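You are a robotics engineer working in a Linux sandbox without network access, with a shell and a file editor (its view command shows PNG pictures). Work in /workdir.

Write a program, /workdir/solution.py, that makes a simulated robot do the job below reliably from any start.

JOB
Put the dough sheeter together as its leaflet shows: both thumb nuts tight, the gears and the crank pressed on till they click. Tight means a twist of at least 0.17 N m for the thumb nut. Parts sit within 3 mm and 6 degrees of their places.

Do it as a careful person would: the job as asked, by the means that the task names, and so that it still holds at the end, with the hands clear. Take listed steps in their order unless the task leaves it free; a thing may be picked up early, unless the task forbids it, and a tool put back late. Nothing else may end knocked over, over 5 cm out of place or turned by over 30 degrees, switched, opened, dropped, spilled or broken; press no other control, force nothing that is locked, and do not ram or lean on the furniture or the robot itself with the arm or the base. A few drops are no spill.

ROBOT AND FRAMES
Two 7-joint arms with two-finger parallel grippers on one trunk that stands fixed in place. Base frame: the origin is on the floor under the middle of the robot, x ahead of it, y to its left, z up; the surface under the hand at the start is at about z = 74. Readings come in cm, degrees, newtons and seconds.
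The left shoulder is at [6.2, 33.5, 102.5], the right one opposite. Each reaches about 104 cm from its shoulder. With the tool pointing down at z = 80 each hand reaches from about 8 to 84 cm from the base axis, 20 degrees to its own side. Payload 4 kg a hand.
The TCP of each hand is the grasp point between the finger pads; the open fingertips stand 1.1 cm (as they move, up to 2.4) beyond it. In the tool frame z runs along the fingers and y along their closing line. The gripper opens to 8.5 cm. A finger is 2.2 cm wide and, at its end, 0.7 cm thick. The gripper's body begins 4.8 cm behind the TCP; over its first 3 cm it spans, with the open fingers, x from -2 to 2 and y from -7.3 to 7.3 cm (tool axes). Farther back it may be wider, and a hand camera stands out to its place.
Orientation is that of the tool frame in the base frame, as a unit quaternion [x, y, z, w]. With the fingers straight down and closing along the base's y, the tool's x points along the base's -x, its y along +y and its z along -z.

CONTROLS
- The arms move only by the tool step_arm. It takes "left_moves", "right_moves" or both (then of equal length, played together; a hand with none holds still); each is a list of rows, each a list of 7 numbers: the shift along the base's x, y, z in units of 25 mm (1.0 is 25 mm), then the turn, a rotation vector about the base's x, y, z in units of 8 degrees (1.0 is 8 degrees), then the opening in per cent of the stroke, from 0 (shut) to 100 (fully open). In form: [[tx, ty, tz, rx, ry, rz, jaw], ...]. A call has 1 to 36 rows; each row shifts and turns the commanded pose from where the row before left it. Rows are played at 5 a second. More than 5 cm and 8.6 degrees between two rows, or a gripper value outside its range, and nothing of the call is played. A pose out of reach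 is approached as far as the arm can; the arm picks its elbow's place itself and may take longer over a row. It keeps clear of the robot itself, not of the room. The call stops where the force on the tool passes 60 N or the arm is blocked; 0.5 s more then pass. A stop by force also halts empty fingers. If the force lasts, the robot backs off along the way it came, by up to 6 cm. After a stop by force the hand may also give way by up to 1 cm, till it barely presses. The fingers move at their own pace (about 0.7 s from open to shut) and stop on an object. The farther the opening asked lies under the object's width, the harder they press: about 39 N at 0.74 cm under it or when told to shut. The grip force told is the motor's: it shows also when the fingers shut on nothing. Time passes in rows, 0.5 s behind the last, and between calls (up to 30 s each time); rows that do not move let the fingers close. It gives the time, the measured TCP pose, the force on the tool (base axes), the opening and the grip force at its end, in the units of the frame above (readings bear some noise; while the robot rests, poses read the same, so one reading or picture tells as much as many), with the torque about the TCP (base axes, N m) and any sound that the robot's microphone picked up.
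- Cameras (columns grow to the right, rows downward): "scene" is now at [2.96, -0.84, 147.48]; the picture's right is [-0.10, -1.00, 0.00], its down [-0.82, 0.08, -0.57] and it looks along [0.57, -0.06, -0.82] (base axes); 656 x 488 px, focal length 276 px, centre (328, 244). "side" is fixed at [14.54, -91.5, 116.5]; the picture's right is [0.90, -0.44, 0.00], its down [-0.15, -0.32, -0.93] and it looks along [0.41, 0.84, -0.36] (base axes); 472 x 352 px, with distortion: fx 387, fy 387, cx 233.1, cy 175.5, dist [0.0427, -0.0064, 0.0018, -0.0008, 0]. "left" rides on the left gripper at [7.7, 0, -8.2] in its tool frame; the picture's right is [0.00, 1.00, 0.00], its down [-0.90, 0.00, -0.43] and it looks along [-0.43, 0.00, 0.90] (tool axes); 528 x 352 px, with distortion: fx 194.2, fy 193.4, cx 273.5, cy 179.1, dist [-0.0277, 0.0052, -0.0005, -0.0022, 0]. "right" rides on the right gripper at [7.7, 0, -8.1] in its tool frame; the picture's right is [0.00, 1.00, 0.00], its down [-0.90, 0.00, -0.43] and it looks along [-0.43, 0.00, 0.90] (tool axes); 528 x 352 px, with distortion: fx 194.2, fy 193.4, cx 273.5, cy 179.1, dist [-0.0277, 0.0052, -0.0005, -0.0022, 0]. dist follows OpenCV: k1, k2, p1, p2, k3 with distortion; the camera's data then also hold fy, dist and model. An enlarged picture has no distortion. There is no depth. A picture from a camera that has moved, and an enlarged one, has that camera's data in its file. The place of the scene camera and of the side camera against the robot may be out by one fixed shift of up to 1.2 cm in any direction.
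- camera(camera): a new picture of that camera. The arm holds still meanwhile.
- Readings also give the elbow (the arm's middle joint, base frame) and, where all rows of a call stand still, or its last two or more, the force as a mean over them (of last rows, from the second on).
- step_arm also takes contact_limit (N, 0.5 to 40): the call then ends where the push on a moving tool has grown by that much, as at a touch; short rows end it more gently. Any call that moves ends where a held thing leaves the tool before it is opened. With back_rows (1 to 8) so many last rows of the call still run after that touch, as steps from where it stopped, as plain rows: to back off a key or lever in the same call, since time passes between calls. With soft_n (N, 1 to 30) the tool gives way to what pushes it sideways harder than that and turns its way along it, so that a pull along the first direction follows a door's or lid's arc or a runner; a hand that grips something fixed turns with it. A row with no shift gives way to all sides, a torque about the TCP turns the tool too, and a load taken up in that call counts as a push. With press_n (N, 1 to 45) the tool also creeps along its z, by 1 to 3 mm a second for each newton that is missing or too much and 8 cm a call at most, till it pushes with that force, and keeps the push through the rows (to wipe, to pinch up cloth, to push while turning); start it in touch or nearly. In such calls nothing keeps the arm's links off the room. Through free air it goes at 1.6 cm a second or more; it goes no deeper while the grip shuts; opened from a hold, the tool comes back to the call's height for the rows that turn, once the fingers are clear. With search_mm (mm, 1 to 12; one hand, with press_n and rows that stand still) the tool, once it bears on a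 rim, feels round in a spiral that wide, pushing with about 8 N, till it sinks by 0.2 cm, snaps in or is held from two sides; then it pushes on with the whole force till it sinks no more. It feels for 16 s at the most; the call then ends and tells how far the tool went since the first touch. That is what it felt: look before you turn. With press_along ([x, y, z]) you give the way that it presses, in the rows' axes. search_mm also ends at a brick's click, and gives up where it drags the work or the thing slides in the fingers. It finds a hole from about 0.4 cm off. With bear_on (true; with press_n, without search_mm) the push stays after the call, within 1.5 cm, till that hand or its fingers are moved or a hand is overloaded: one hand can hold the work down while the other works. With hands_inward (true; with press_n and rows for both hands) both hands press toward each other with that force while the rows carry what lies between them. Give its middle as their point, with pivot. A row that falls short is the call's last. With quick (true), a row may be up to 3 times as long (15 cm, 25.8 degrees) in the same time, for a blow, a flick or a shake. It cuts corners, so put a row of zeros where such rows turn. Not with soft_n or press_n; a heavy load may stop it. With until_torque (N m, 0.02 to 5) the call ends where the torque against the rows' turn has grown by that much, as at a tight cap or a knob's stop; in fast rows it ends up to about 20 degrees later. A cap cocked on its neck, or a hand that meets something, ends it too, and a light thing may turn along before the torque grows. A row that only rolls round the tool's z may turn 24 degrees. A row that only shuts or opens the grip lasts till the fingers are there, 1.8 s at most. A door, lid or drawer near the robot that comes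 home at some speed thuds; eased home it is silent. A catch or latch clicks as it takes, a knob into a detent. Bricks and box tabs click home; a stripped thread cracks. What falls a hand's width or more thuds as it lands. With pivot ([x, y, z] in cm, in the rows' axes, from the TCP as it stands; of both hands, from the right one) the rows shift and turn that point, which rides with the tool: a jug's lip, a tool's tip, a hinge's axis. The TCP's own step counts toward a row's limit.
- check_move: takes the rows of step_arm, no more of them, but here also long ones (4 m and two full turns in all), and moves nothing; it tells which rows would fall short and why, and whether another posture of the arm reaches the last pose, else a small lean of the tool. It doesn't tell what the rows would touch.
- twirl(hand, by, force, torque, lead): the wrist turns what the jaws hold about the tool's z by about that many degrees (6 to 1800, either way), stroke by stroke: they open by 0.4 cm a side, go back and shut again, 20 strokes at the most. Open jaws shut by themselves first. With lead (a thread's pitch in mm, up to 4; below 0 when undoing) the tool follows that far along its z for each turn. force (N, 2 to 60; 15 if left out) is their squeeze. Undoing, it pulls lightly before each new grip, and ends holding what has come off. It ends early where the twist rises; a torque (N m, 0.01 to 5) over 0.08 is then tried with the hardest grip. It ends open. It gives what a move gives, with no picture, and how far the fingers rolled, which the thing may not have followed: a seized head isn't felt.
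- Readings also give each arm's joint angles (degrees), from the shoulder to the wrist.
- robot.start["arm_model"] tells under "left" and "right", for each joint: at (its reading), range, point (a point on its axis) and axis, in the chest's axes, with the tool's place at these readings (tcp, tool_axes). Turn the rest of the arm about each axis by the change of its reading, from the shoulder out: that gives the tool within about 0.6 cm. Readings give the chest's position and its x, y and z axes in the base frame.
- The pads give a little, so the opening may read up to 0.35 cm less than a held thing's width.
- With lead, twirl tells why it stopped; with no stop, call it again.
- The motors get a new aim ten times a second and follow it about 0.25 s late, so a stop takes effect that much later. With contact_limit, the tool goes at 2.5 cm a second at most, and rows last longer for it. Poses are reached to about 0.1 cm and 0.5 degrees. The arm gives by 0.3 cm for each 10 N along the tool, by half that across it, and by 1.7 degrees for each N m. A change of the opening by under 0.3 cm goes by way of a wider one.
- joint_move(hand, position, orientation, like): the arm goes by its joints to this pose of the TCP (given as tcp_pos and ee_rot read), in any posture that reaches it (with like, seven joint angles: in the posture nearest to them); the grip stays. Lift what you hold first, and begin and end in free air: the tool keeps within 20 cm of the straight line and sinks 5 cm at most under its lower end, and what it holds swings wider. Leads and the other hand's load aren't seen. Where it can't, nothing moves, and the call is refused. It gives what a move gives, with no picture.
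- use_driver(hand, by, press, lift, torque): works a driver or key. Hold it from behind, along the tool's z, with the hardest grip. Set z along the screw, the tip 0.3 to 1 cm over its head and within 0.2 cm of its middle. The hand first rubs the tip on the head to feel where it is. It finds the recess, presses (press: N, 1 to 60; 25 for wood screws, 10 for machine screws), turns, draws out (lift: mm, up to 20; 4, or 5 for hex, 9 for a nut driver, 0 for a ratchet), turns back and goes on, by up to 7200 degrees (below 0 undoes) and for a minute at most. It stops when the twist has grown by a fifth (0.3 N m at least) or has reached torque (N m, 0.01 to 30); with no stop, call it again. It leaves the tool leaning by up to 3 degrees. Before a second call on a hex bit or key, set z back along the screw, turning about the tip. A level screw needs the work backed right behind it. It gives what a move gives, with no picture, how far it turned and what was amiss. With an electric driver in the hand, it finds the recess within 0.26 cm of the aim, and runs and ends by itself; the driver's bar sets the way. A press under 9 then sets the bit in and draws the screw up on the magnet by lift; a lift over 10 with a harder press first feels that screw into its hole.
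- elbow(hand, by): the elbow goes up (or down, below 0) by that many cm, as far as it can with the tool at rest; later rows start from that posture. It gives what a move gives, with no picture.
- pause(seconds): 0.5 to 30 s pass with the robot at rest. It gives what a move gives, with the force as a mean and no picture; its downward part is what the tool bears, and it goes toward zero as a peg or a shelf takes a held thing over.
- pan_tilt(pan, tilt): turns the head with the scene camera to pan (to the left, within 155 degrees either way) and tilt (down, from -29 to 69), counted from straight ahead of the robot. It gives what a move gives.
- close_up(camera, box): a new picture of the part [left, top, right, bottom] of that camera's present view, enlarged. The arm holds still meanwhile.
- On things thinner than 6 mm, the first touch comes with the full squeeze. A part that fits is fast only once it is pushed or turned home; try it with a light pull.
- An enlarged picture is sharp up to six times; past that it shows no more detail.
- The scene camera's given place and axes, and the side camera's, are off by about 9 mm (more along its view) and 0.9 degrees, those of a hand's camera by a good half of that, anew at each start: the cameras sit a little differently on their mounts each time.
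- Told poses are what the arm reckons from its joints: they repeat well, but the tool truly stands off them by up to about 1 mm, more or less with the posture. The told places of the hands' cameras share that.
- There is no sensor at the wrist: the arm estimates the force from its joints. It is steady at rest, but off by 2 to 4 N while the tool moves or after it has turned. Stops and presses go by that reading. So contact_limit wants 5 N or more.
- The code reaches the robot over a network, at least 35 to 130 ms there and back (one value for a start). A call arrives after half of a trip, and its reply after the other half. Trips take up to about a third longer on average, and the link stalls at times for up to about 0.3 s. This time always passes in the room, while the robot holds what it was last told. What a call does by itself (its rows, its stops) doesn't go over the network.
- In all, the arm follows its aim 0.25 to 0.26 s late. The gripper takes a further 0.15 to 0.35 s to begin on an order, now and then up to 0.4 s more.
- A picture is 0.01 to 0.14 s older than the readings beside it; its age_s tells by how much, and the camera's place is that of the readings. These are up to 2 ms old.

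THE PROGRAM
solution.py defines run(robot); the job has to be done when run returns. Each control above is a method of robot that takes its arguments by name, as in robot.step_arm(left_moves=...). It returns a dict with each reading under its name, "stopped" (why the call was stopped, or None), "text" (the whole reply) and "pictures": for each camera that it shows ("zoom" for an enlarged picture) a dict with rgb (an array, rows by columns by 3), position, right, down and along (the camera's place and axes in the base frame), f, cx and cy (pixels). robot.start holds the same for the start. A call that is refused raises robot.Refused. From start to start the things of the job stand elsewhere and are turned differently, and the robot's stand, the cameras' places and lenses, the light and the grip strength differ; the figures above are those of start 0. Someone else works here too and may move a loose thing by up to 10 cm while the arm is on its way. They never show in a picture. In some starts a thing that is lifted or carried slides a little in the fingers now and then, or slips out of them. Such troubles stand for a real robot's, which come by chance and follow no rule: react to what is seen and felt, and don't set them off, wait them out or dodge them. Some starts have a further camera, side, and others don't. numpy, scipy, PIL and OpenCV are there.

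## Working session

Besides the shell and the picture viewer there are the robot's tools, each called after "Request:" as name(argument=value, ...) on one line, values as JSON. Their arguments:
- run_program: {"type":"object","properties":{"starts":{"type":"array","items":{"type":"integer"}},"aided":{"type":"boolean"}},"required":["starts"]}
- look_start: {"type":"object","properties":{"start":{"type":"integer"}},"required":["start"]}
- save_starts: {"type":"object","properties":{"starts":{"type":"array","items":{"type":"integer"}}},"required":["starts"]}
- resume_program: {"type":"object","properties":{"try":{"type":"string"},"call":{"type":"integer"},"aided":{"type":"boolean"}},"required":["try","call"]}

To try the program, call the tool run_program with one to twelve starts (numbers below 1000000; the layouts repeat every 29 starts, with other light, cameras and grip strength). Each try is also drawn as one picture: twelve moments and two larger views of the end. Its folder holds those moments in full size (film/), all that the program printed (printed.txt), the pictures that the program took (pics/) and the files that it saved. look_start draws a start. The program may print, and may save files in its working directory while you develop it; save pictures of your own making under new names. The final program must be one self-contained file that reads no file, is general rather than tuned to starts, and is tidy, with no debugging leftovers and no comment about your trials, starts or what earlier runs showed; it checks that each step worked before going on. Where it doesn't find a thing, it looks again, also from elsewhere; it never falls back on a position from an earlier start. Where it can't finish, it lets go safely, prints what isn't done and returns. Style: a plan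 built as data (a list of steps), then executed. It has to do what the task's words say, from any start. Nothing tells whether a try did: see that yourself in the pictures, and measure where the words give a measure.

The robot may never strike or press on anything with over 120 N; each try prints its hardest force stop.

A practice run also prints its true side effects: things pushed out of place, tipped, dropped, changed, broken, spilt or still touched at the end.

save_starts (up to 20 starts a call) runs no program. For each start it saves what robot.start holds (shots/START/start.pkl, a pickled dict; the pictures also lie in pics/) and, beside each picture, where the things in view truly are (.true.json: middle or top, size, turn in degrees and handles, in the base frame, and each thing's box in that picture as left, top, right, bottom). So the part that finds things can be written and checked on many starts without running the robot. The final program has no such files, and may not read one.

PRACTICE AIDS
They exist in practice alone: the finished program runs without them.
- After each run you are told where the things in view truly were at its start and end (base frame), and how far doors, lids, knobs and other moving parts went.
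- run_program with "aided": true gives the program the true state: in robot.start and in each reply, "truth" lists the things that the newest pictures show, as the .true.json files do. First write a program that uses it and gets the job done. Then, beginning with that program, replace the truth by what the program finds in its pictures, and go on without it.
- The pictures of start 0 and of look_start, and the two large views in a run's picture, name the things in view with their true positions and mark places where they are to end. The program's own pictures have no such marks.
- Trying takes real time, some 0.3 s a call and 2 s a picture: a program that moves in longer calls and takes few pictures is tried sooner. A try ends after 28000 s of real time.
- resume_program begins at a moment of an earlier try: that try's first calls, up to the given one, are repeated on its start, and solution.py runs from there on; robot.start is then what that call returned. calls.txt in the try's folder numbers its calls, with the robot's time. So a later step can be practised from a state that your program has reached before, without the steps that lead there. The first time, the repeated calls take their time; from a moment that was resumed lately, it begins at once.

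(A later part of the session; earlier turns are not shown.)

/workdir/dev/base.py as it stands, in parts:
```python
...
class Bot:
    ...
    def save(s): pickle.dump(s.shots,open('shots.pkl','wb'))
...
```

```bash
cd /workdir && cat src/70_bench.py; sed -n 1,235p src/75_fitter.py
```

```text
# ---------------------------------------------------------------------------
# Keeping track of the things
# ---------------------------------------------------------------------------

TABLE_LOW, TABLE_HIGH = np.array([18, -66]), np.array([88, 66])
LEDGES = (1.45, 4.8, 8.84)         # heights of the frame's base, the box lid and the feed shelves
FLAT, TILTED = (1, 1, 0.06, 0.4, 0.4, 8), (1, 1, 0.8, 12, 12, 10)
STANDING = (0.6, 0.6, 0.06, 0.15, 0.15, 3)


def on_table(where):
    return shift(*where[:2, 3], TABLE) @ turn(heading(where[:, 0]) * Z)


def best_fit(views, shape, guesses, screens, unlikeliness=lambda where: 0):
    """Fit each guess of (pivot, pose, spread about the pivot, handicap); gives the best one's share and pose."""
    fits = []
    for pivot, where, spread, handicap in guesses:
        belief = Belief(pivot, spread)
        slips = [Belief(np.eye(4), (0.03, 0.03, 0.03, 0, 0, 0) if len(views) > 1 else (0,) * 6) for _ in views]
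        sightings = [Sighting(view, shape, [slip, belief, Belief(inverse(pivot) @ where)], screens)
                     for view, slip in zip(views, slips)]
        share = fit(sightings, [belief, *slips], [reach for reach in (0.6, 0.25, 0.12) if reach <= 2.5 * spread[0]])
        length, where = sum(s.lengths.sum() for s in sightings), belief.pose @ inverse(pivot) @ where
        evidence = (share - 0.2) * length - 0.25 * sum(s.unexplained() for s in sightings)
        fits.append((length, evidence, handicap + unlikeliness(where), share, where))
    usual = 1 + np.median([entry[0] for entry in fits])
    return max(fits, key=lambda entry: entry[1] / usual - entry[2])[3:]


def lying(kind, where, eye):
    """Guesses for a thing seen about so from the eye: flat on what may bear it, or else tipped."""
    middle, (flat, usual) = apply(where, kind.shape.middle), flattened(kind, where)
    height, handicap = lowest(kind.shape, flat) - TABLE, 0 if usual else 0.03
    yield pose(middle), where, TILTED, handicap + 0.05
    for level in {kind.racked * usual, 0, *LEDGES}:
        if abs(height - level) < 1.2 and distance(flat, where)[1] < 25:
            move = pose((eye - middle) / (eye - middle)[2] * (level - height))
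            yield from ((move @ pose(middle), move @ flat @ phase, FLAT, handicap) for phase in kind.phases)


class Bench:
    """What is known of the things on the table."""

    def __init__(self):
        self.things, self.frame = [], Thing(FRAME, None, np.eye(4))
        self.missed = []        # things as they were last seen, before they went missing
        self.ground = []        # places where something has been seen to lie on the table
        self.lane = []          # poses through which the frame is about to be pushed

    @property
    def machine(self):
        return [thing for thing in self.things if thing.seat is not None]

    @property
    def aloft(self):
        """A place in free air over the middle of the table."""
        return np.array([np.mean(self.ground, 0)[0] - 4, 0, CLEAR_HEIGHT + 8])

    def others(self, *left_out):
        return [thing for thing in self.things if thing not in left_out]

    def screens(self, *left_out):
        return [(thing.kind.shape, thing.pose, 0.03) for thing in self.others(*left_out)]

    def sighting(self, view, thing):
        sighting = Sighting(view, thing.kind.shape, [Belief(thing.pose)], self.screens(thing))
        sighting.outline()
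        return sighting

    def unexplained(self, view, *left_out):
        """A copy of a view in which the edges of the known things count for little."""
        view = copy.copy(view)
        view.credit = view.credit.copy()
        for sighting in (self.sighting(view, thing) for thing in self.others(*left_out)):
            ends = np.round([sighting.pixels + way * sighting.along for way in (-0.5, 0.5)]).astype(int)
            for start, end, scale in zip(*ends.tolist(), sighting.scale):
                cv2.line(view.credit, start, end, 0.45, min(round(0.25 * scale) + 2, 30))
        return view

    def loose(self, kind):
        return [thing for thing in self.things if thing.kind is kind and thing.loose]

    def seated(self, step):
        """The part that is on a step's seat, if any."""
        return next((thing for thing in self.machine
                     if thing.kind is step.kind and np.allclose(thing.seat[:3, 3], step.seat)), None)

    def forget(self, thing):
        self.things.remove(thing)
        self.missed.append(thing)

    def went_missing(self, kind):
        return any(thing.kind is kind for thing in self.missed)

    def lacks(self, kind):
        return kind.count - sum(thing.kind is kind for thing in self.things)

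    def outward(self, point):
        """A short step from a point over the frame toward the nearer of its long sides."""
        return 2 * np.sign(apply(inverse(self.frame.pose), point)[1]) * self.frame.pose[:3, 1]

    def levels(self, low, high):
        """The heights at which a part may have come to lie in a region."""
        points = np.vstack([apply(thing.pose, thing.kind.shape.feelers) for thing in self.things])
        top = points[((points[:, :2] > low) & (points[:, :2] < high)).all(1), 2].max(initial=0) - TABLE
        return [level for level in sorted((0, 0.6, 3, 13, *LEDGES)) if level <= max(top + 0.5, 3)]

    def place_frame(self, where):
        if self.frame not in self.things:
            self.things.append(self.frame)
        for thing in self.machine:
            thing.pose = where @ thing.seat

    def find_frame(self, search, low, high):
        """Search for the frame with all that is on it; tells whether it was found."""
        solids = [apply(thing.seat, solid) for thing in self.machine[1:] for solid in thing.kind.shape.solids]
        kind = replace(FRAME, shape=Shape(FRAME.shape.solids + solids, spacing=0.4)) if solids else FRAME
        found = search.find(kind, [], low, high)
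        if self.frame.pose is not None:
            places = [pose(offset) @ on_table(self.frame.pose) for offset in grid((-1.5, 0, 1.5), (-1.5, 0, 1.5), [0])]
            found += [search.judge(kind, where, search.masks[None].astype(np.float32), []) for where in places]
        merit, where = max(found, key=lambda entry: entry[0], default=(0, None))
        if merit > LEAST_MERIT:
            self.place_frame(where)
        return merit > LEAST_MERIT

    def doubt(self, thing):
        """It counts against a place that things of this kind have more than once gone missing there."""
        near = [other.kind is thing.kind and np.linalg.norm(other.middle - thing.middle) < 3 for other in self.missed]
        return 0.06 * max(sum(near) - 0.5, 0)

    def likeliest(self, view, kind, low, high, leaning):
        """A few things of a kind that a view seems to show and that are not known yet."""
        search = Search(self.unexplained(view), self.went_missing(kind))
        levels = self.levels(low, high) if search.fallen else [0]
        found = search.find(askew(kind) if leaning else kind, self.things, low, high, 2, levels)
        found = [(merit, Thing(kind, where)) for merit, where in found]
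        return [thing for merit, thing in best_first((merit - self.doubt(thing), thing) for merit, thing in found)
                if merit > FAINT_MERIT]

    def add_found(self, search, kind, least):
        """Take note of the things of a kind that a first view of the table shows at least that well."""
        low, high = TABLE_LOW + kind.offside, TABLE_HIGH + kind.offside
        for merit, where in search.find(kind, self.things, low, high, self.lacks(kind)):
            if merit > least:
                self.things.append(Thing(kind, where))
            if merit > 0.45 and kind not in (DIVIDERS, PASTRY_LEAFLET):
                self.ground.append(self.things[-1].middle[:2])

    def track_frame(self, view):
        """Fit the frame, with all that is on it, to a view; tells whether it is still about there."""
        belief = Belief(on_table(self.frame.pose), STANDING)
        share = fit([Sighting(view, thing.kind.shape, [belief, Belief(thing.seat)], self.screens(thing))
                     for thing in self.machine], [belief])
        if share > LEAST_MERIT:
            self.place_frame(belief.pose)
        return share > LEAST_MERIT

    def track_hold(self, view, hand):
        """Fit the held part to a view; it may have slid or turned between the pads."""
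        tool, thing = view.carrier.pose, hand.held
        guesses = [(tool, tool @ hand.hold, (0.2, 0.15, 0.08, 1, 3, 1), 0)]
        guesses += [(tool, tool @ shift(x, 0, z) @ turn(pitch * Y) @ hand.hold, (0.6, 0.15, 0.6, 3, 15, 3), 0.03)
                    for x, z, pitch in grid((-0.8, 0, 0.8), (-0.6, 0, 0.6), (-20, 0, 20))]
        share, thing.pose = best_fit([view], thing.kind.shape, guesses, self.screens(thing),
                                     lambda where: np.dot(distance(tool, where @ inverse(hand.hold)), (0.03, 0.003)))
        if share > LEAST_MERIT:
            hand.hold = inverse(tool) @ thing.pose
        thing.pose = tool @ hand.hold

    def fit_loose(self, views, thing, guesses):
        """Fit a loose thing, which has to rest on something; gives how well it fits."""
        def unlikeliness(where):
            return 0.12 * max(0.25, abs(footing(kind.shape, where, others)))

        kind, others = thing.kind, self.others(thing)
        share, where = best_fit(views, kind.shape, guesses, self.screens(thing), unlikeliness)
        share *= borne(Thing(kind, where), others)
        if share > LEAST_MERIT:
            thing.pose = where
        return share

    def settle(self, view, thing):
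        """Fit a thing that has been studied to a last view before it is taken; False if it has gone."""
        guesses = [(pose(thing.middle), thing.pose, (1, 1, 0.06, 1, 1, 8), 0),
                   (pose(thing.middle), thing.pose, TILTED, 0.1)]
        return self.sighting(view, thing).shown < 0.4 or self.fit_loose([view], thing, guesses) > LEAST_MERIT

    def track_neighbours(self, search, thing):
        view = search.view
        if view.contains(view.pixels(self.frame.middle)):
            self.track_frame(view)
        for other in self.others(thing, *self.machine):
            if view.contains(view.pixels(other.middle)) and other.kind.shape is not LEAFLET.shape:
                merit, where = search.judge(other.kind, other.pose, search.tint_map(other.kind, []),
                                            self.screens(other))
                if merit > SURE_MERIT:
                    other.pose, other.studied = where, False

    def study(self, views, thing):
        """Find a loose thing anew in close views from different sides; gives how well it fits them."""
        self.track_neighbours(Search(views[0]), thing)
        views = [self.unexplained(view, thing) for view in views]
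        kind, others = thing.kind, self.others(thing)
        searches = [Search(view, self.went_missing(kind)) for view in views]
        low, high, poses = thing.middle[:2] - 4.5, thing.middle[:2] + 4.5, [thing.pose]
        ways = [(kind, self.levels(low, high))]
        if thing.way is not None or self.went_missing(kind):
            ways.append((askew(kind), self.levels(low, high)[1::2]))
        for way, levels in ways:
            for search in searches:
                found = (where for _, where in search.candidates(way, others, low, high, 1, levels))
                poses += itertools.islice(distinct(kind, found), 4)
            guesses = [guess for where in distinct(kind, poses) for guess in lying(kind, where, views[0].pose[:3, 3])]
            self.fit_loose(views, thing, guesses)
            share = self.least_share(views, thing)
            if share > SURE_MERIT + 0.05:
                return share
        return self.jiggle(views, thing, share) if len(ways) > 1 else share

    def jiggle(self, views, thing, share):
        """Try poses round that of a thing for as long as it comes to fit better."""
        for six in np.random.default_rng(0).normal(0, (0.8, 0.8, 0.6, 12, 12, 12), (5, 16, 6)):
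            kept, pivot = thing.pose, pose(thing.middle)
            self.fit_loose(views, thing, [(pivot @ move, pivot @ move @ inverse(pivot) @ kept, TILTED, 0)
                                          for move in map(nudge, six)])
            share, before = self.least_share(views, thing), share
            if share < before + 0.01:
                thing.pose = kept
                return before
        return share

    def least_share(self, views, thing):
        """How well a thing fits the worst of the views that show it."""
        sightings = (self.sighting(view, thing) for view in views)
        return min((fit([s], [], [0.12]) * min(1, s.shown + 0.4) for s in sightings if s.shown > 0.2), default=0)

    def seat_miss(self, view, thing, seats, way):
        """Fit a part that has been let go; gives how far and by what angle it is off the nearest seat."""
        kind, frame = thing.kind, self.frame.pose
        guesses = [(frame @ seat, frame @ seat @ phase, (0.1, 0.1, 0.05, 1, 1, 1), 0)
                   for seat in seats for phase in kind.phases]
        guesses += [(where, where, (0.6, 0.6, 0.6, 10, 10, 10), 0.25)
                    for where in [thing.pose] + [pose(out * unit(way)) @ frame @ seats[0] for out in (0, 0.8, 1.6)]]
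        share, where = best_fit([view], kind.shape, guesses, self.screens(thing))
        if share < 0.7 * LEAST_MERIT:
            return math.inf, math.inf
        thing.pose = where
        return min((distance(frame @ seat @ phase, where) for seat in seats for phase in kind.phases), key=sum)

    def free_spots(self, thing, up):
        """Poses in which a thing can be set down that way up, with room round it."""
        def cells(points):
            return np.round(2 * (np.asarray(points)[..., :2] - TABLE_LOW)).astype(np.int32)

        free = np.full(cells(TABLE_HIGH)[::-1], 1, np.uint8)
        taken = [apply(other.pose, other.kind.shape.vertices) for other in self.others(thing)]
        for outline in taken + [apply(where, box((-12, 24), 10, 0)) for where in [self.frame.pose, *self.lane]]:
            cv2.fillConvexPoly(free, cv2.convexHull(cells(outline)), 0)
        room = cv2.distanceTransform(free, cv2.DIST_L2, 3) / 2
        known = cv2.rectangle(np.zeros_like(room), cv2.boundingRect(cells(self.ground)), 1.5, cv2.FILLED)
        room = np.minimum(room, cv2.fillConvexPoly(known, cv2.convexHull(cells(self.ground)), 6))
        places = grid(*[np.arange(a, b, 2) for a, b in zip(TABLE_LOW, TABLE_HIGH)], [TABLE])
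        ways = [yaw @ resting(thing.kind, up) for yaw in yaws(thing.kind, up, 30)]
        rooms = np.array([sample(room, cells(places[:, None] + apply(way, thing.kind.shape.feelers[::4]))).min((1, 2))
                          for way in ways]).T
        merits = rooms.max(1) - np.linalg.norm((places - [45, 0, TABLE]) / [10, 20, 1], axis=1)
        spots = []
        for _ in range(8):
            k = np.where(rooms.max(1) > 1, merits, -np.inf).argmax()
            spots += [pose(places[k]) @ way for way, space in zip(ways, rooms[k]) if space > 1]
            merits[np.linalg.norm(places - places[k], axis=1) < 9] = -np.inf
        return spots


# ---------------------------------------------------------------------------
# Carrying out the steps
# ---------------------------------------------------------------------------

ATTEMPTS = 12
PITCH = 0.125           # of the studs' thread
TIGHT = 0.25            # N m
SHORTEST_STROKE = 8     # poses
SPARE_REACH = 1.2


class Fitter:
    def __init__(self, robot):
        self.link, self.bench = Link(robot), Bench()
        self.head = Head(self.link)
        self.hands = {name: Hand(self.link, name) for name in HANDS}
        self.hand = self.hands["left"]
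        self.shunned = []       # tool poses that have been tried in vain during this step
        self.stale = []         # and those from which it has looked already

    def carry_out(self, step):
        """Do a step, trying again after each setback; tells whether it got done."""
        self.shunned, self.stale, self.bench.frame.studied = [], [], False
        attempts = 0
        while attempts < ATTEMPTS:
            try:
                if step.action is not Fitter.survey:
                    self.find_missing()
                step.action(self, step)
                return True
            except Setback as setback:
                print(f"Setback ({step.text}): {setback}")
                attempts += setback.attempts
                if isinstance(setback, Missing):
                    self.bench.forget(setback.thing)
        return False

    @contextlib.contextmanager
    def trying(self, tool):
        """Shun a tool pose for the rest of the step if the work there meets a setback."""
        self.shunned.append(tool)
        yield
        self.shunned.pop()

    def stand_down(self):
        """Set down what is still held, and take the hands away."""
        try:
            if self.hand.held:
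                self.set_down()
            self.use(None)
        except Setback as setback:
            print("The hands stay where they are:", setback)

    def use(self, name):
        """Park the other hand and work with this one; with None both are parked."""
        for hand in self.hands.values():
            if hand.name != name and distance(hand.tool, hand.rest)[0] > 1:
                hand.travel(hand.rest, self.bench.things)
        self.hand = self.hands.get(name, self.hand)
        return self.hand

    # -- Looking --

    def overview(self):
        self.use(None)
        table = box(*zip(TABLE_LOW, TABLE_HIGH), (TABLE, TABLE))
        return self.head.look(np.vstack([table, (TABLE_HIGH[0] + 20, 0, TABLE + 27)]))

    def view_of(self, point, radius, names=None, focal=190, handicap=lambda tool: 0):
        """Take a hand's camera over a point and look at what lies round it; the first name is preferred."""
        def drawback(tool):
            return handicap(tool) + 1.5 * sum(abs(tool - other).max() < 3 for other in self.stale)

        names = names or sorted(HANDS, key=lambda name: name != self.hand.name)[:1 if self.hand.held else 2]
        options = [(*self.hands[name].viewpoint(point, self.bench.things, drawback), name) for name in names]
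        _, tool, name = min(options, key=lambda option: option[0] + 4 * names.index(option[2]))
        if tool is None:
            raise Setback("no hand can look there")
        self.stale.append(tool)
        self.use(name).travel(tool, self.bench.things)
        if not self.hand.held and self.hand.opening < STROKE:
            self.hand.set_jaws(STROKE)
        return self.hand.look(point + lathe(2, (0, 0), [(0, radius)]), focal)

    def views_of(self, marks, count, things, radius, names=None, focal=190, suits=lambda way: True):
        """Views from different sides, from which the things hide few of the marks; all but the first have to suit."""
        def hidden(tool):
            camera = tool @ CAMERA_MOUNT
            local = apply(inverse(camera), marks)
            return (screened(camera[:3, 3], marks, [*screens, (fingers_shape(STROKE), tool, 0.3)])
                    | (abs(local[:, :2] / local[:, 2:] + (0, 0.15)) > (1.1, 0.6)).any(1))

        def handicap(tool):
            way = unit((tool @ CAMERA_MOUNT)[:3, 3] - middle)
            if any(way @ other > 0.87 or not suits(way) for other in ways):
                return 40
            return 30 * np.average(hidden(tool), weights=weights)

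        middle, ways, weights = marks.mean(0), [], np.ones(len(marks))
        screens = [(thing.kind.shape, thing.pose, -0.1) for thing in things
                   if np.linalg.norm(thing.middle - middle) < thing.kind.shape.radius + radius + 10]
        for _ in range(count):
            view = self.view_of(middle, radius, names, focal, handicap)
            ways.append(unit(view.pose[:3, 3] - middle))
            weights[hidden(view.carrier.pose)] *= 3
            yield view

    def calibrate(self, name):
        """Find how a hand's camera sits, from views of the frame at both ends and turned about."""
        bench, hand, sightings = self.bench, self.hands[name], []
        frame = Belief(None, (2, 2, 0, 0, 0, 5))
        for end, least_turn in ((6, 0), (-6, 0), (0, 115)):
            before = hand.tool
            view = self.view_of(apply(bench.frame.pose, (end, 0, 3)), 23, [name], 330,
                                lambda tool: 0 if distance(before, tool)[1] >= least_turn else math.inf)
            if not bench.find_frame(Search(view), bench.frame.middle[:2] - 12, bench.frame.middle[:2] + 12):
                raise Setback("the hand's camera does not show the frame")
            if not sightings:
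                frame.pose = frame.prior = on_table(bench.frame.pose)
            view.carrier = Belief(view.carrier.pose, (0.04,) * 6)
            view.carrier.pose = frame.pose @ inverse(bench.frame.pose) @ view.carrier.prior
            sightings.append(Sighting(view, FRAME.shape, [frame]))
        fit(sightings, [frame, hand.mount] + [sighting.view.carrier for sighting in sightings], (0.6, 0.4, 0.25, 0.12))
        bench.place_frame(frame.pose)
        if min(fit([sighting], [], [0.12]) for sighting in sightings) < LEAST_MERIT:
            hand.mount.pose = CAMERA_MOUNT
            raise Setback("the views of the frame do not agree")

    def survey(self, step):
        self.bench = bench = Bench()
        for hand in self.hands.values():
            if distance(hand.tool, hand.rest)[0] > 1:
                hand.follow([shift(z=max(0, TABLE + 38 - hand.aim[2, 3])) @ hand.aim])
        search = Search(self.overview())
        bench.add_found(search, LEAFLET, FAINT_MERIT)
        if not bench.find_frame(search, TABLE_LOW, TABLE_HIGH):
            raise Setback("the frame is not to be seen")
        from_afar = bench.frame.pose
        for name in reversed(HANDS):
            self.calibrate(name)
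        self.head.align(search.view, from_afar, bench.frame.pose)
        bench.things = [bench.frame]
        for least, kind in itertools.product((SURE_MERIT, FAINT_MERIT), KINDS):
            if bench.lacks(kind):
                bench.add_found(search, kind, SURE_MERIT if kind.grips else least)

    def find_missing(self):
        for kind in KINDS:
            while kind.grips and self.bench.lacks(kind):
                self.seek(kind)

    def seek(self, kind):
        """Look for a thing: where it was last, from the head, along the frame's sides, and all over the table."""
        bench, seen, doubtful = self.bench, [], []

        def shows(view, low, high, leaning=False):
            if kind is FRAME:
                return bench.find_frame(Search(view), low, high)
            for thing in bench.likeliest(view, kind, np.maximum(low, TABLE_LOW), np.minimum(high, TABLE_HIGH), leaning):
                bench.things.append(thing)
                with contextlib.suppress(Missing):
                    doubtful.append((self.inspect(thing) - bench.doubt(thing), thing))
                    if doubtful[-1][0] > SURE_MERIT:
                        return True
                bench.forget(thing)
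            return False

        def shows_near(place):
            place = np.clip(place[:2], TABLE_LOW, TABLE_HIGH)
            try:
                seen.append((self.view_of(np.r_[place, TABLE], 21, focal=450), place - 19, place + 19))
            except Missing:
                raise
            except Setback:
                return False
            return shows(*seen[-1])

        def shows_among(marks):
            views = self.views_of(marks, 3, bench.machine, 17, focal=450)
            return any(shows(view, marks.min(0)[:2] - 7, marks.max(0)[:2] + 7) for view in views)

        last = [thing.middle for thing in [bench.frame] + bench.missed if thing.kind is kind][-1:]
        sides = [apply(bench.frame.pose, marks) for marks in mirrored(1, [grid((-7, -2.5, 2.5, 7), (4, 6.5, 9), [2.5])])]
        behind_frame = bench.frame.middle * [1.25, 1.25, 0]
        cells = sorted(grid((35, 60, 75), (-45, -22, 0, 22, 45), [0]), key=lambda at: np.linalg.norm(at - behind_frame))
        if (any(map(shows_near, last)) or shows(self.overview(), TABLE_LOW, TABLE_HIGH)
                or shows_near(bench.frame.middle) or any(map(shows_among, sides))
                or any(shows(*entry, leaning=True) for entry in seen) or any(map(shows_near, [behind_frame] + cells))):
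            return
        if not doubtful:
            raise Lost(f"the {kind.name} is not to be seen")
        bench.things.append(replace(best_first(doubtful)[0][1]))

    def inspect(self, thing, name=None):
        """See from close by how a thing lies; gives how well it fits what is seen."""
        kind, before = thing.kind, thing.pose
        marks = apply(before, kind.shape.points[::len(kind.shape.points) // 40])
        views = list(self.views_of(marks, 2, self.bench.others(thing), kind.shape.radius + 7,
                                   name and [name, OTHER[name]], suits=lambda way: abs(way @ before[:3, 0]) >= kind.slant))
        share = self.bench.study(views, thing)
        if share < LEAST_MERIT:
            raise Missing(thing, "is not where it seemed to be")
        if kind.tip:
            thing.pose = max((thing.pose @ way for way in about(Z, 2)),
                             key=lambda where: self.tip_merit(thing, where) * 1.2 ** (where[:, 0] @ before[:, 0]))
        thing.studied = True
        return share

    def tip_merit(self, thing, where):
        """How plainly an enlarged picture shows a part's telling end where that pose would have it.

        A plain bore's edge shows inside a chamfer too, so a chamfered face gets the benefit of the doubt.
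        """
        tip = thing.kind.tip
        view = self.hand.look(apply(where, tip.points))
        share, _ = best_fit([view], tip, [(where, where, (0.12, 0.1, 0.1, 0, 0, 0), 0)], self.bench.screens(thing))
        return (share + 0.05) * (1.4 if (inverse(where) @ view.pose)[0, 3] < 0 else 1)

    def sight_hold(self, *points):
        """Measure how the part sits in the hand; gives the view, which takes in these points too."""
        hand, thing = self.hand, self.hand.held
        view = hand.look(np.vstack([*points, apply(hand.tool @ hand.hold, thing.kind.shape.corners + box(1, 1, 1))]))
        self.bench.track_hold(view, hand)
        return view

    def sight(self, points):
        """Measure both the frame and the part in the hand, from where the hand is."""
        if not self.bench.track_frame(self.sight_hold(points)) and not self.bench.frame.studied:
            self.seek(FRAME)
            self.bench.frame.studied = True
            raise Setback("the frame is not where it was")

    # -- Taking parts up and setting them down --
```

View /workdir/runs/045_start116/film.png

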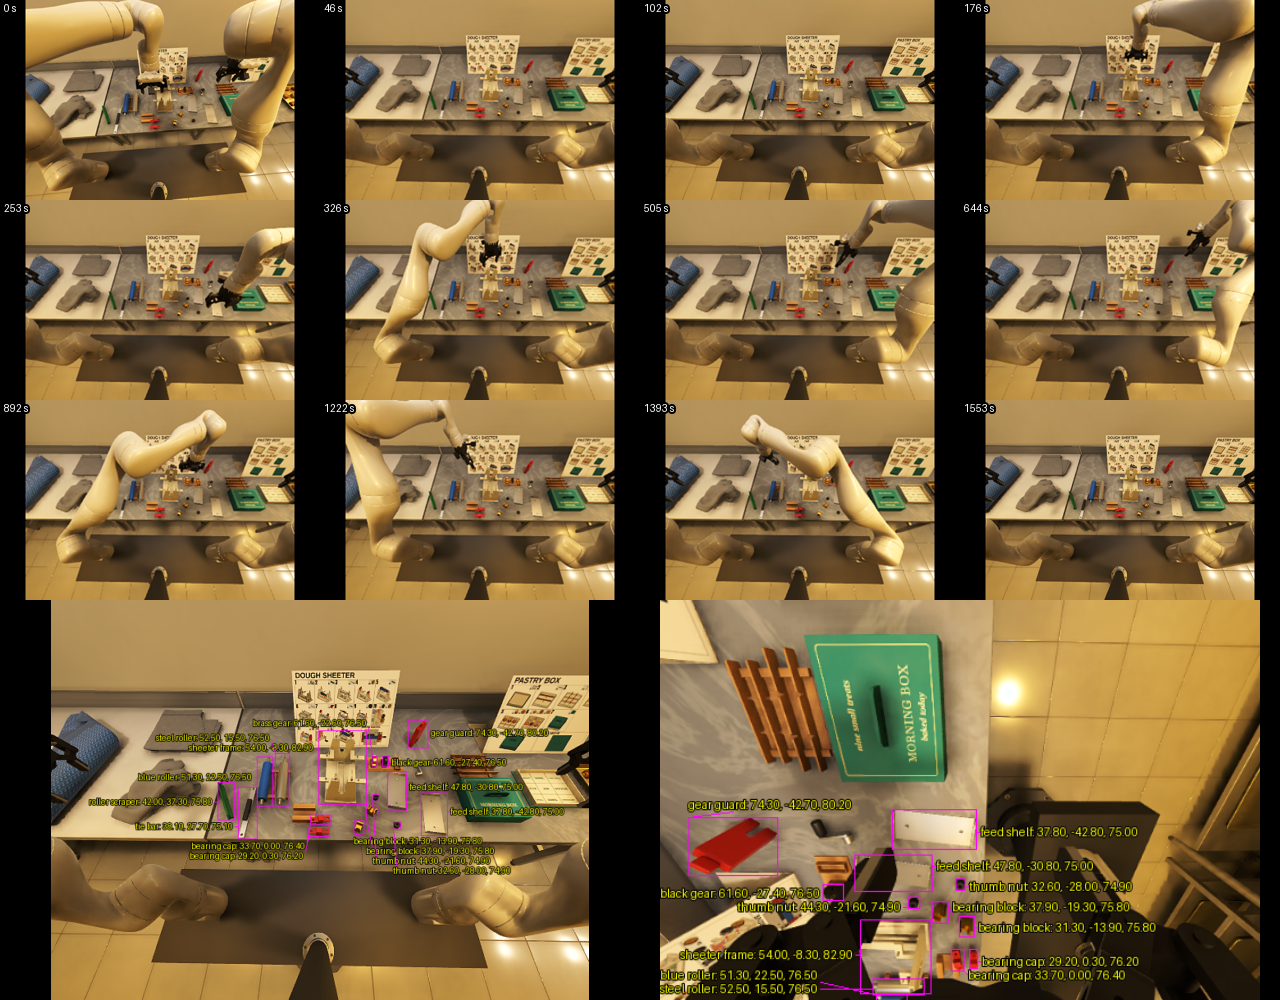

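```bash
cd /workdir && cat tools/dv.py; ls runs/045_start116/pics/*.png | wc -l; ls runs/045_start116/pics/*.png | head -50 | xargs -n1 basename | tr '\n' ' '; cat runs/045_start116/pics/0*_zoom.json | head -c 700; echo; grep -n "BLOCK\b.*=\|BRASS_GEAR.*=\|^KINDS\|MERIT =\|\"yellow\"" -A2 src/20_parts.py src/30_fit.py | head -60; sed -n '/^class View/,/^class Sighting/p' src/30_fit.py | head -60; sed -n '/^class Head/,/^class Hand/p' src/65_robot.py
```

```text
"""offline access to the dev build: from dv import *; b,v,a,k,tr=case('020_9',54)"""
import os; os.environ['OMP_NUM_THREADS']=os.environ['OPENBLAS_NUM_THREADS']='1'
import glob,sys,pickle,time
sys.path.insert(0,'/workdir/tools')
for _f in sorted(glob.glob('/workdir/src/*.py'))+['/workdir/dev/wrap.py']: exec(compile(open(_f).read(),_f,'exec'))
from ortho import pack
cv2.setNumThreads(1)
print=_print
load=_load; err=_err; truth_now=_truth; where_is=_where; KIND=_K
def rundir(r): return sorted(glob.glob('/workdir/runs/'+r.replace('_','_start')))[-1]
def case(r,n):
    c=_load(glob.glob(rundir(r)+'/dbg/%03d_*.pkl'%n)[0]); _truth['now']=c[-1] or []; return c
def state(r,n): return _load(rundir(r)+'/dbg/state%d.pkl'%n)
458
000_left.png 000_right.png 000_scene.png 000_side.png 008_scene.png 009_zoom.png 010_zoom.png 011_zoom.png 012_zoom.png 013_zoom.png 014_zoom.png 015_zoom.png 016_zoom.png 017_zoom.png 018_zoom.png 019_zoom.png 020_zoom.png 023_zoom.png 024_zoom.png 025_zoom.png 026_zoom.png 028_zoom.png 029_zoom.png 032_zoom.png 033_zoom.png 037_zoom.png 038_zoom.png 041_zoom.png 042_zoom.png 045_zoom.png 046_zoom.png 050_scene.png 051_zoom.png 052_zoom.png 053_zoom.png 054_zoom.png 055_zoom.png 056_zoom.png 057_zoom.png 058_zoom.png 059_zoom.png 060_zoom.png 061_zoom.png 062_zoom.png 065_zoom.png 066_zoom.png 067_zoom.png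 068_zoom.png 071_zoom.png 072_zoom.png {"position": [2.3, 0.01, 146.78], "right": [0.001, -1.0, 0.0], "down": [-0.8662, -0.0009, -0.4996], "along": [0.4996, 0.0005, -0.8662], "f": 1330.9, "cx": 1279.7, "cy": 996.7, "age_s": 0.119}{"position": [2.3, 0.01, 146.78], "right": [0.001, -1.0, 0.0], "down": [-0.8662, -0.0009, -0.4996], "along": [0.4996, 0.0005, -0.8662], "f": 1330.9, "cx": 1279.7, "cy": 524.2, "age_s": 0.112}{"position": [2.3, 0.01, 146.78], "right": [0.001, -1.0, 0.0], "down": [-0.8662, -0.0009, -0.4996], "along": [0.4996, 0.0005, -0.8662], "f": 1330.9, "cx": 1279.7, "cy": 51.7, "age_s": 0.138}{"position": [2.3, 0.01, 146.78], "right": [0.001, -1.0, 0.0], "down": [-0.8662, -0.0009, -0.4996], "along": [0.4996, 0.0005, -0
src/20_parts.py:124:BLOCK = Kind(
src/20_parts.py-125-    "bearing block",
src/20_parts.py-126-    Shape([prism(0, 1, both_sides([(1.02, 0), (1.2, 0.35), (1.2, 2.56)]))] + mirrored(1, [
--
src/20_parts.py:130:    "yellow", count=2, ups=(Z, X, Y, -Z), symmetries=about(Z, 2),
src/20_parts.py-131-    grips=[Grip((0, 0, 2.2), X, 2.0, (0.8, 0.4)), Grip((0, 0, 1.8), Y, 3.2, (0.8, 0.4, 0), 2)]
src/20_parts.py-132-    + spare_grips(X, 2.0, (0, 1, 0.6), (0, 1, 3.1)) + spare_grips(Y, 3.2, (0.5, 0, 0.6), (0.5, 0, 3.1))
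--
src/20_parts.py:167:BRASS_GEAR = gear_kind("brass gear", "yellow", 0.63)
src/20_parts.py-168-BLACK_GEAR = gear_kind("black gear", "black", 0.53)
src/20_parts.py-169-GUARD = Kind(
--
src/20_parts.py:201:          bulk=[box(6.3, 6.5, (0, 1.5))], spacing=0.5, contrast=0.75), "yellow")
src/20_parts.py-202-ROLLER_RACK = Kind(
src/20_parts.py-203-    "roller rack",
--
src/20_parts.py:207:    "yellow", symmetries=about(Z, 2))
src/20_parts.py-208-CAP_RACK = Kind("cap rack", Shape([box(1.5, 4.26, (0, 0.6))] + mirrored(0, [box((1.5, 3.26), 4.26, (0, 2.94))])),
src/20_parts.py:209:                "yellow", symmetries=about(Z, 2))
src/20_parts.py-210-GEAR_RACK = Kind(
src/20_parts.py-211-    "gear rack",
--
src/20_parts.py:215:           *mirrored(0, [box((3.03, 3.2), (-6.43, -4.37), (0.34, 1.2))])]), "yellow")
src/20_parts.py-216-
src/20_parts.py-217-# Where one thing is likely to be, seen from another; the picture has to bear it out.
--
src/20_parts.py:226:KINDS = [LEAFLET, BOX_LID, BLUE_ROLLER, STEEL_ROLLER, GUARD, DIVIDERS, PASTRY_LEAFLET, GEAR_RACK, CAP_RACK,
src/20_parts.py-227-         ROLLER_RACK, SCRAPER, SHELF, TIE_BAR, CAP, CRANK, BLACK_GEAR, BRASS_GEAR, BLOCK, NUT]
--
src/30_fit.py:6:FAINT_MERIT, LEAST_MERIT, SURE_MERIT = 0.21, 0.3, 0.4
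src/30_fit.py-7-
src/30_fit.py-8-
class View:
    """A picture without distortion, taken by a camera that sits at mount on a carrier."""

    def __init__(self, picture, carrier, mount):
        self.rgb = picture["rgb"]
        self.smooth = cv2.GaussianBlur(np.sqrt(self.rgb.astype(np.float32) + 8) * 24, (0, 0), 0.8)
        self.focal = picture["f"]
        self.centre = np.array([picture["cx"], picture["cy"]]) - 0.5
        self.size = np.array(self.rgb.shape[1::-1])
        self.carrier, self.mount = carrier, mount
        self.screens = []
        self.credit = np.ones(self.rgb.shape[:2], np.float32)       # how much an edge counts at each pixel

    @property
    def pose(self):
        return self.carrier.pose @ self.mount.pose

    @property
    def projection(self):
        lens = np.diag([self.focal, self.focal, 1.0])
        lens[:2, 2] = self.centre
        return lens @ inverse(self.pose)[:3]

    def edge_pixels(self):
        slopes = (cv2.Sobel(self.smooth, -1, *way).astype(np.int16) for way in ((1, 0), (0, 1)))
        return np.argwhere(cv2.Canny(*slopes, 40, 70, L2gradient=True))[:, ::-1]

    def rays(self, pixels):
        return np.insert((pixels - self.centre) / self.focal, 2, 1, axis=-1) @ self.pose[:3, :3].T

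    def project(self, local):
        return local[..., :2] / np.maximum(local[..., 2:], 0.5) * self.focal + self.centre

    def pixels(self, points):
        return self.project(apply(inverse(self.pose), points))

    def contains(self, pixels, border=3):
        return ((pixels > border) & (pixels < self.size - 1 - border)).all(-1)


def sample(image, pixels):
    """The image's values at an array of pixel places."""
    grid = pixels.reshape(len(pixels), -1, 2).astype(np.float32)
    values = cv2.remap(image, grid, None, cv2.INTER_LINEAR, borderMode=cv2.BORDER_REPLICATE)
    return values.reshape(*pixels.shape[:-1], -1)


def screened(eye, points, screens):
    """Which points are hidden from the eye by any of the (shape, pose, margin) screens."""
    hidden = np.zeros(len(points), bool)
    for shape, where, margin in screens:
        back = inverse(where)
        hidden |= shape.hides(apply(back, eye), apply(back, points), margin)
    return hidden


class Sighting:
class Head:
    def __init__(self, link):
        self.link, self.mount = link, Belief(np.eye(4), (0.9, 0.9, 1.3, 0.5, 0.5, 0.5))

    def look(self, points):
        self.link.call("pan_tilt", pan=0, tilt=60)
        camera = told_pose(self.link.call("camera", camera="scene")["pictures"]["scene"])
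        picture = self.link.picture("scene", apply(inverse(camera), points), 1300)
        return View(picture, Belief(told_pose(picture)), self.mount)

    def align(self, view, seeming, true):
        """Find how the camera sits, from where the frame seems to stand and where it does."""
        self.mount.pose = inverse(view.carrier.pose) @ pose((true - seeming)[:3, 3]) @ view.pose
        share = fit([Sighting(view, FRAME.shape, [Belief(true)])], [self.mount], (0.6, 0.4, 0.25, 0.12))
        if share < LEAST_MERIT or max(distance(self.mount.prior, self.mount.pose)) > 6:
            self.mount.pose = self.mount.prior
            raise Setback("the head and the hands do not see the frame in the same place")


class Hand:
```

```bash
cd /workdir && cat > tools/sheet.py <<'EOF'
import glob,os,sys
from PIL import Image, ImageDraw
ps=sorted(glob.glob('/workdir/runs/%s/pics/*.png'%sys.argv[1].replace('_','_start')),key=lambda p:int(os.path.basename(p).split('_')[0]))[int(sys.argv[2]):int(sys.argv[3]) or None]
W,H=264,185
o=Image.new('RGB',(W*5,H*((len(ps)+4)//5)))
for k,p in enumerate(ps):
    im=Image.open(p).convert('RGB'); im.thumbnail((W,H)); ImageDraw.Draw(im).text((3,3),os.path.basename(p),fill=(0,255,0)); o.paste(im,(k%5*W,k//5*H))
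o.save('/workdir/view/b.png')
EOF
python3 tools/sheet.py 045_116 4 44
```

```text
(no output)
```

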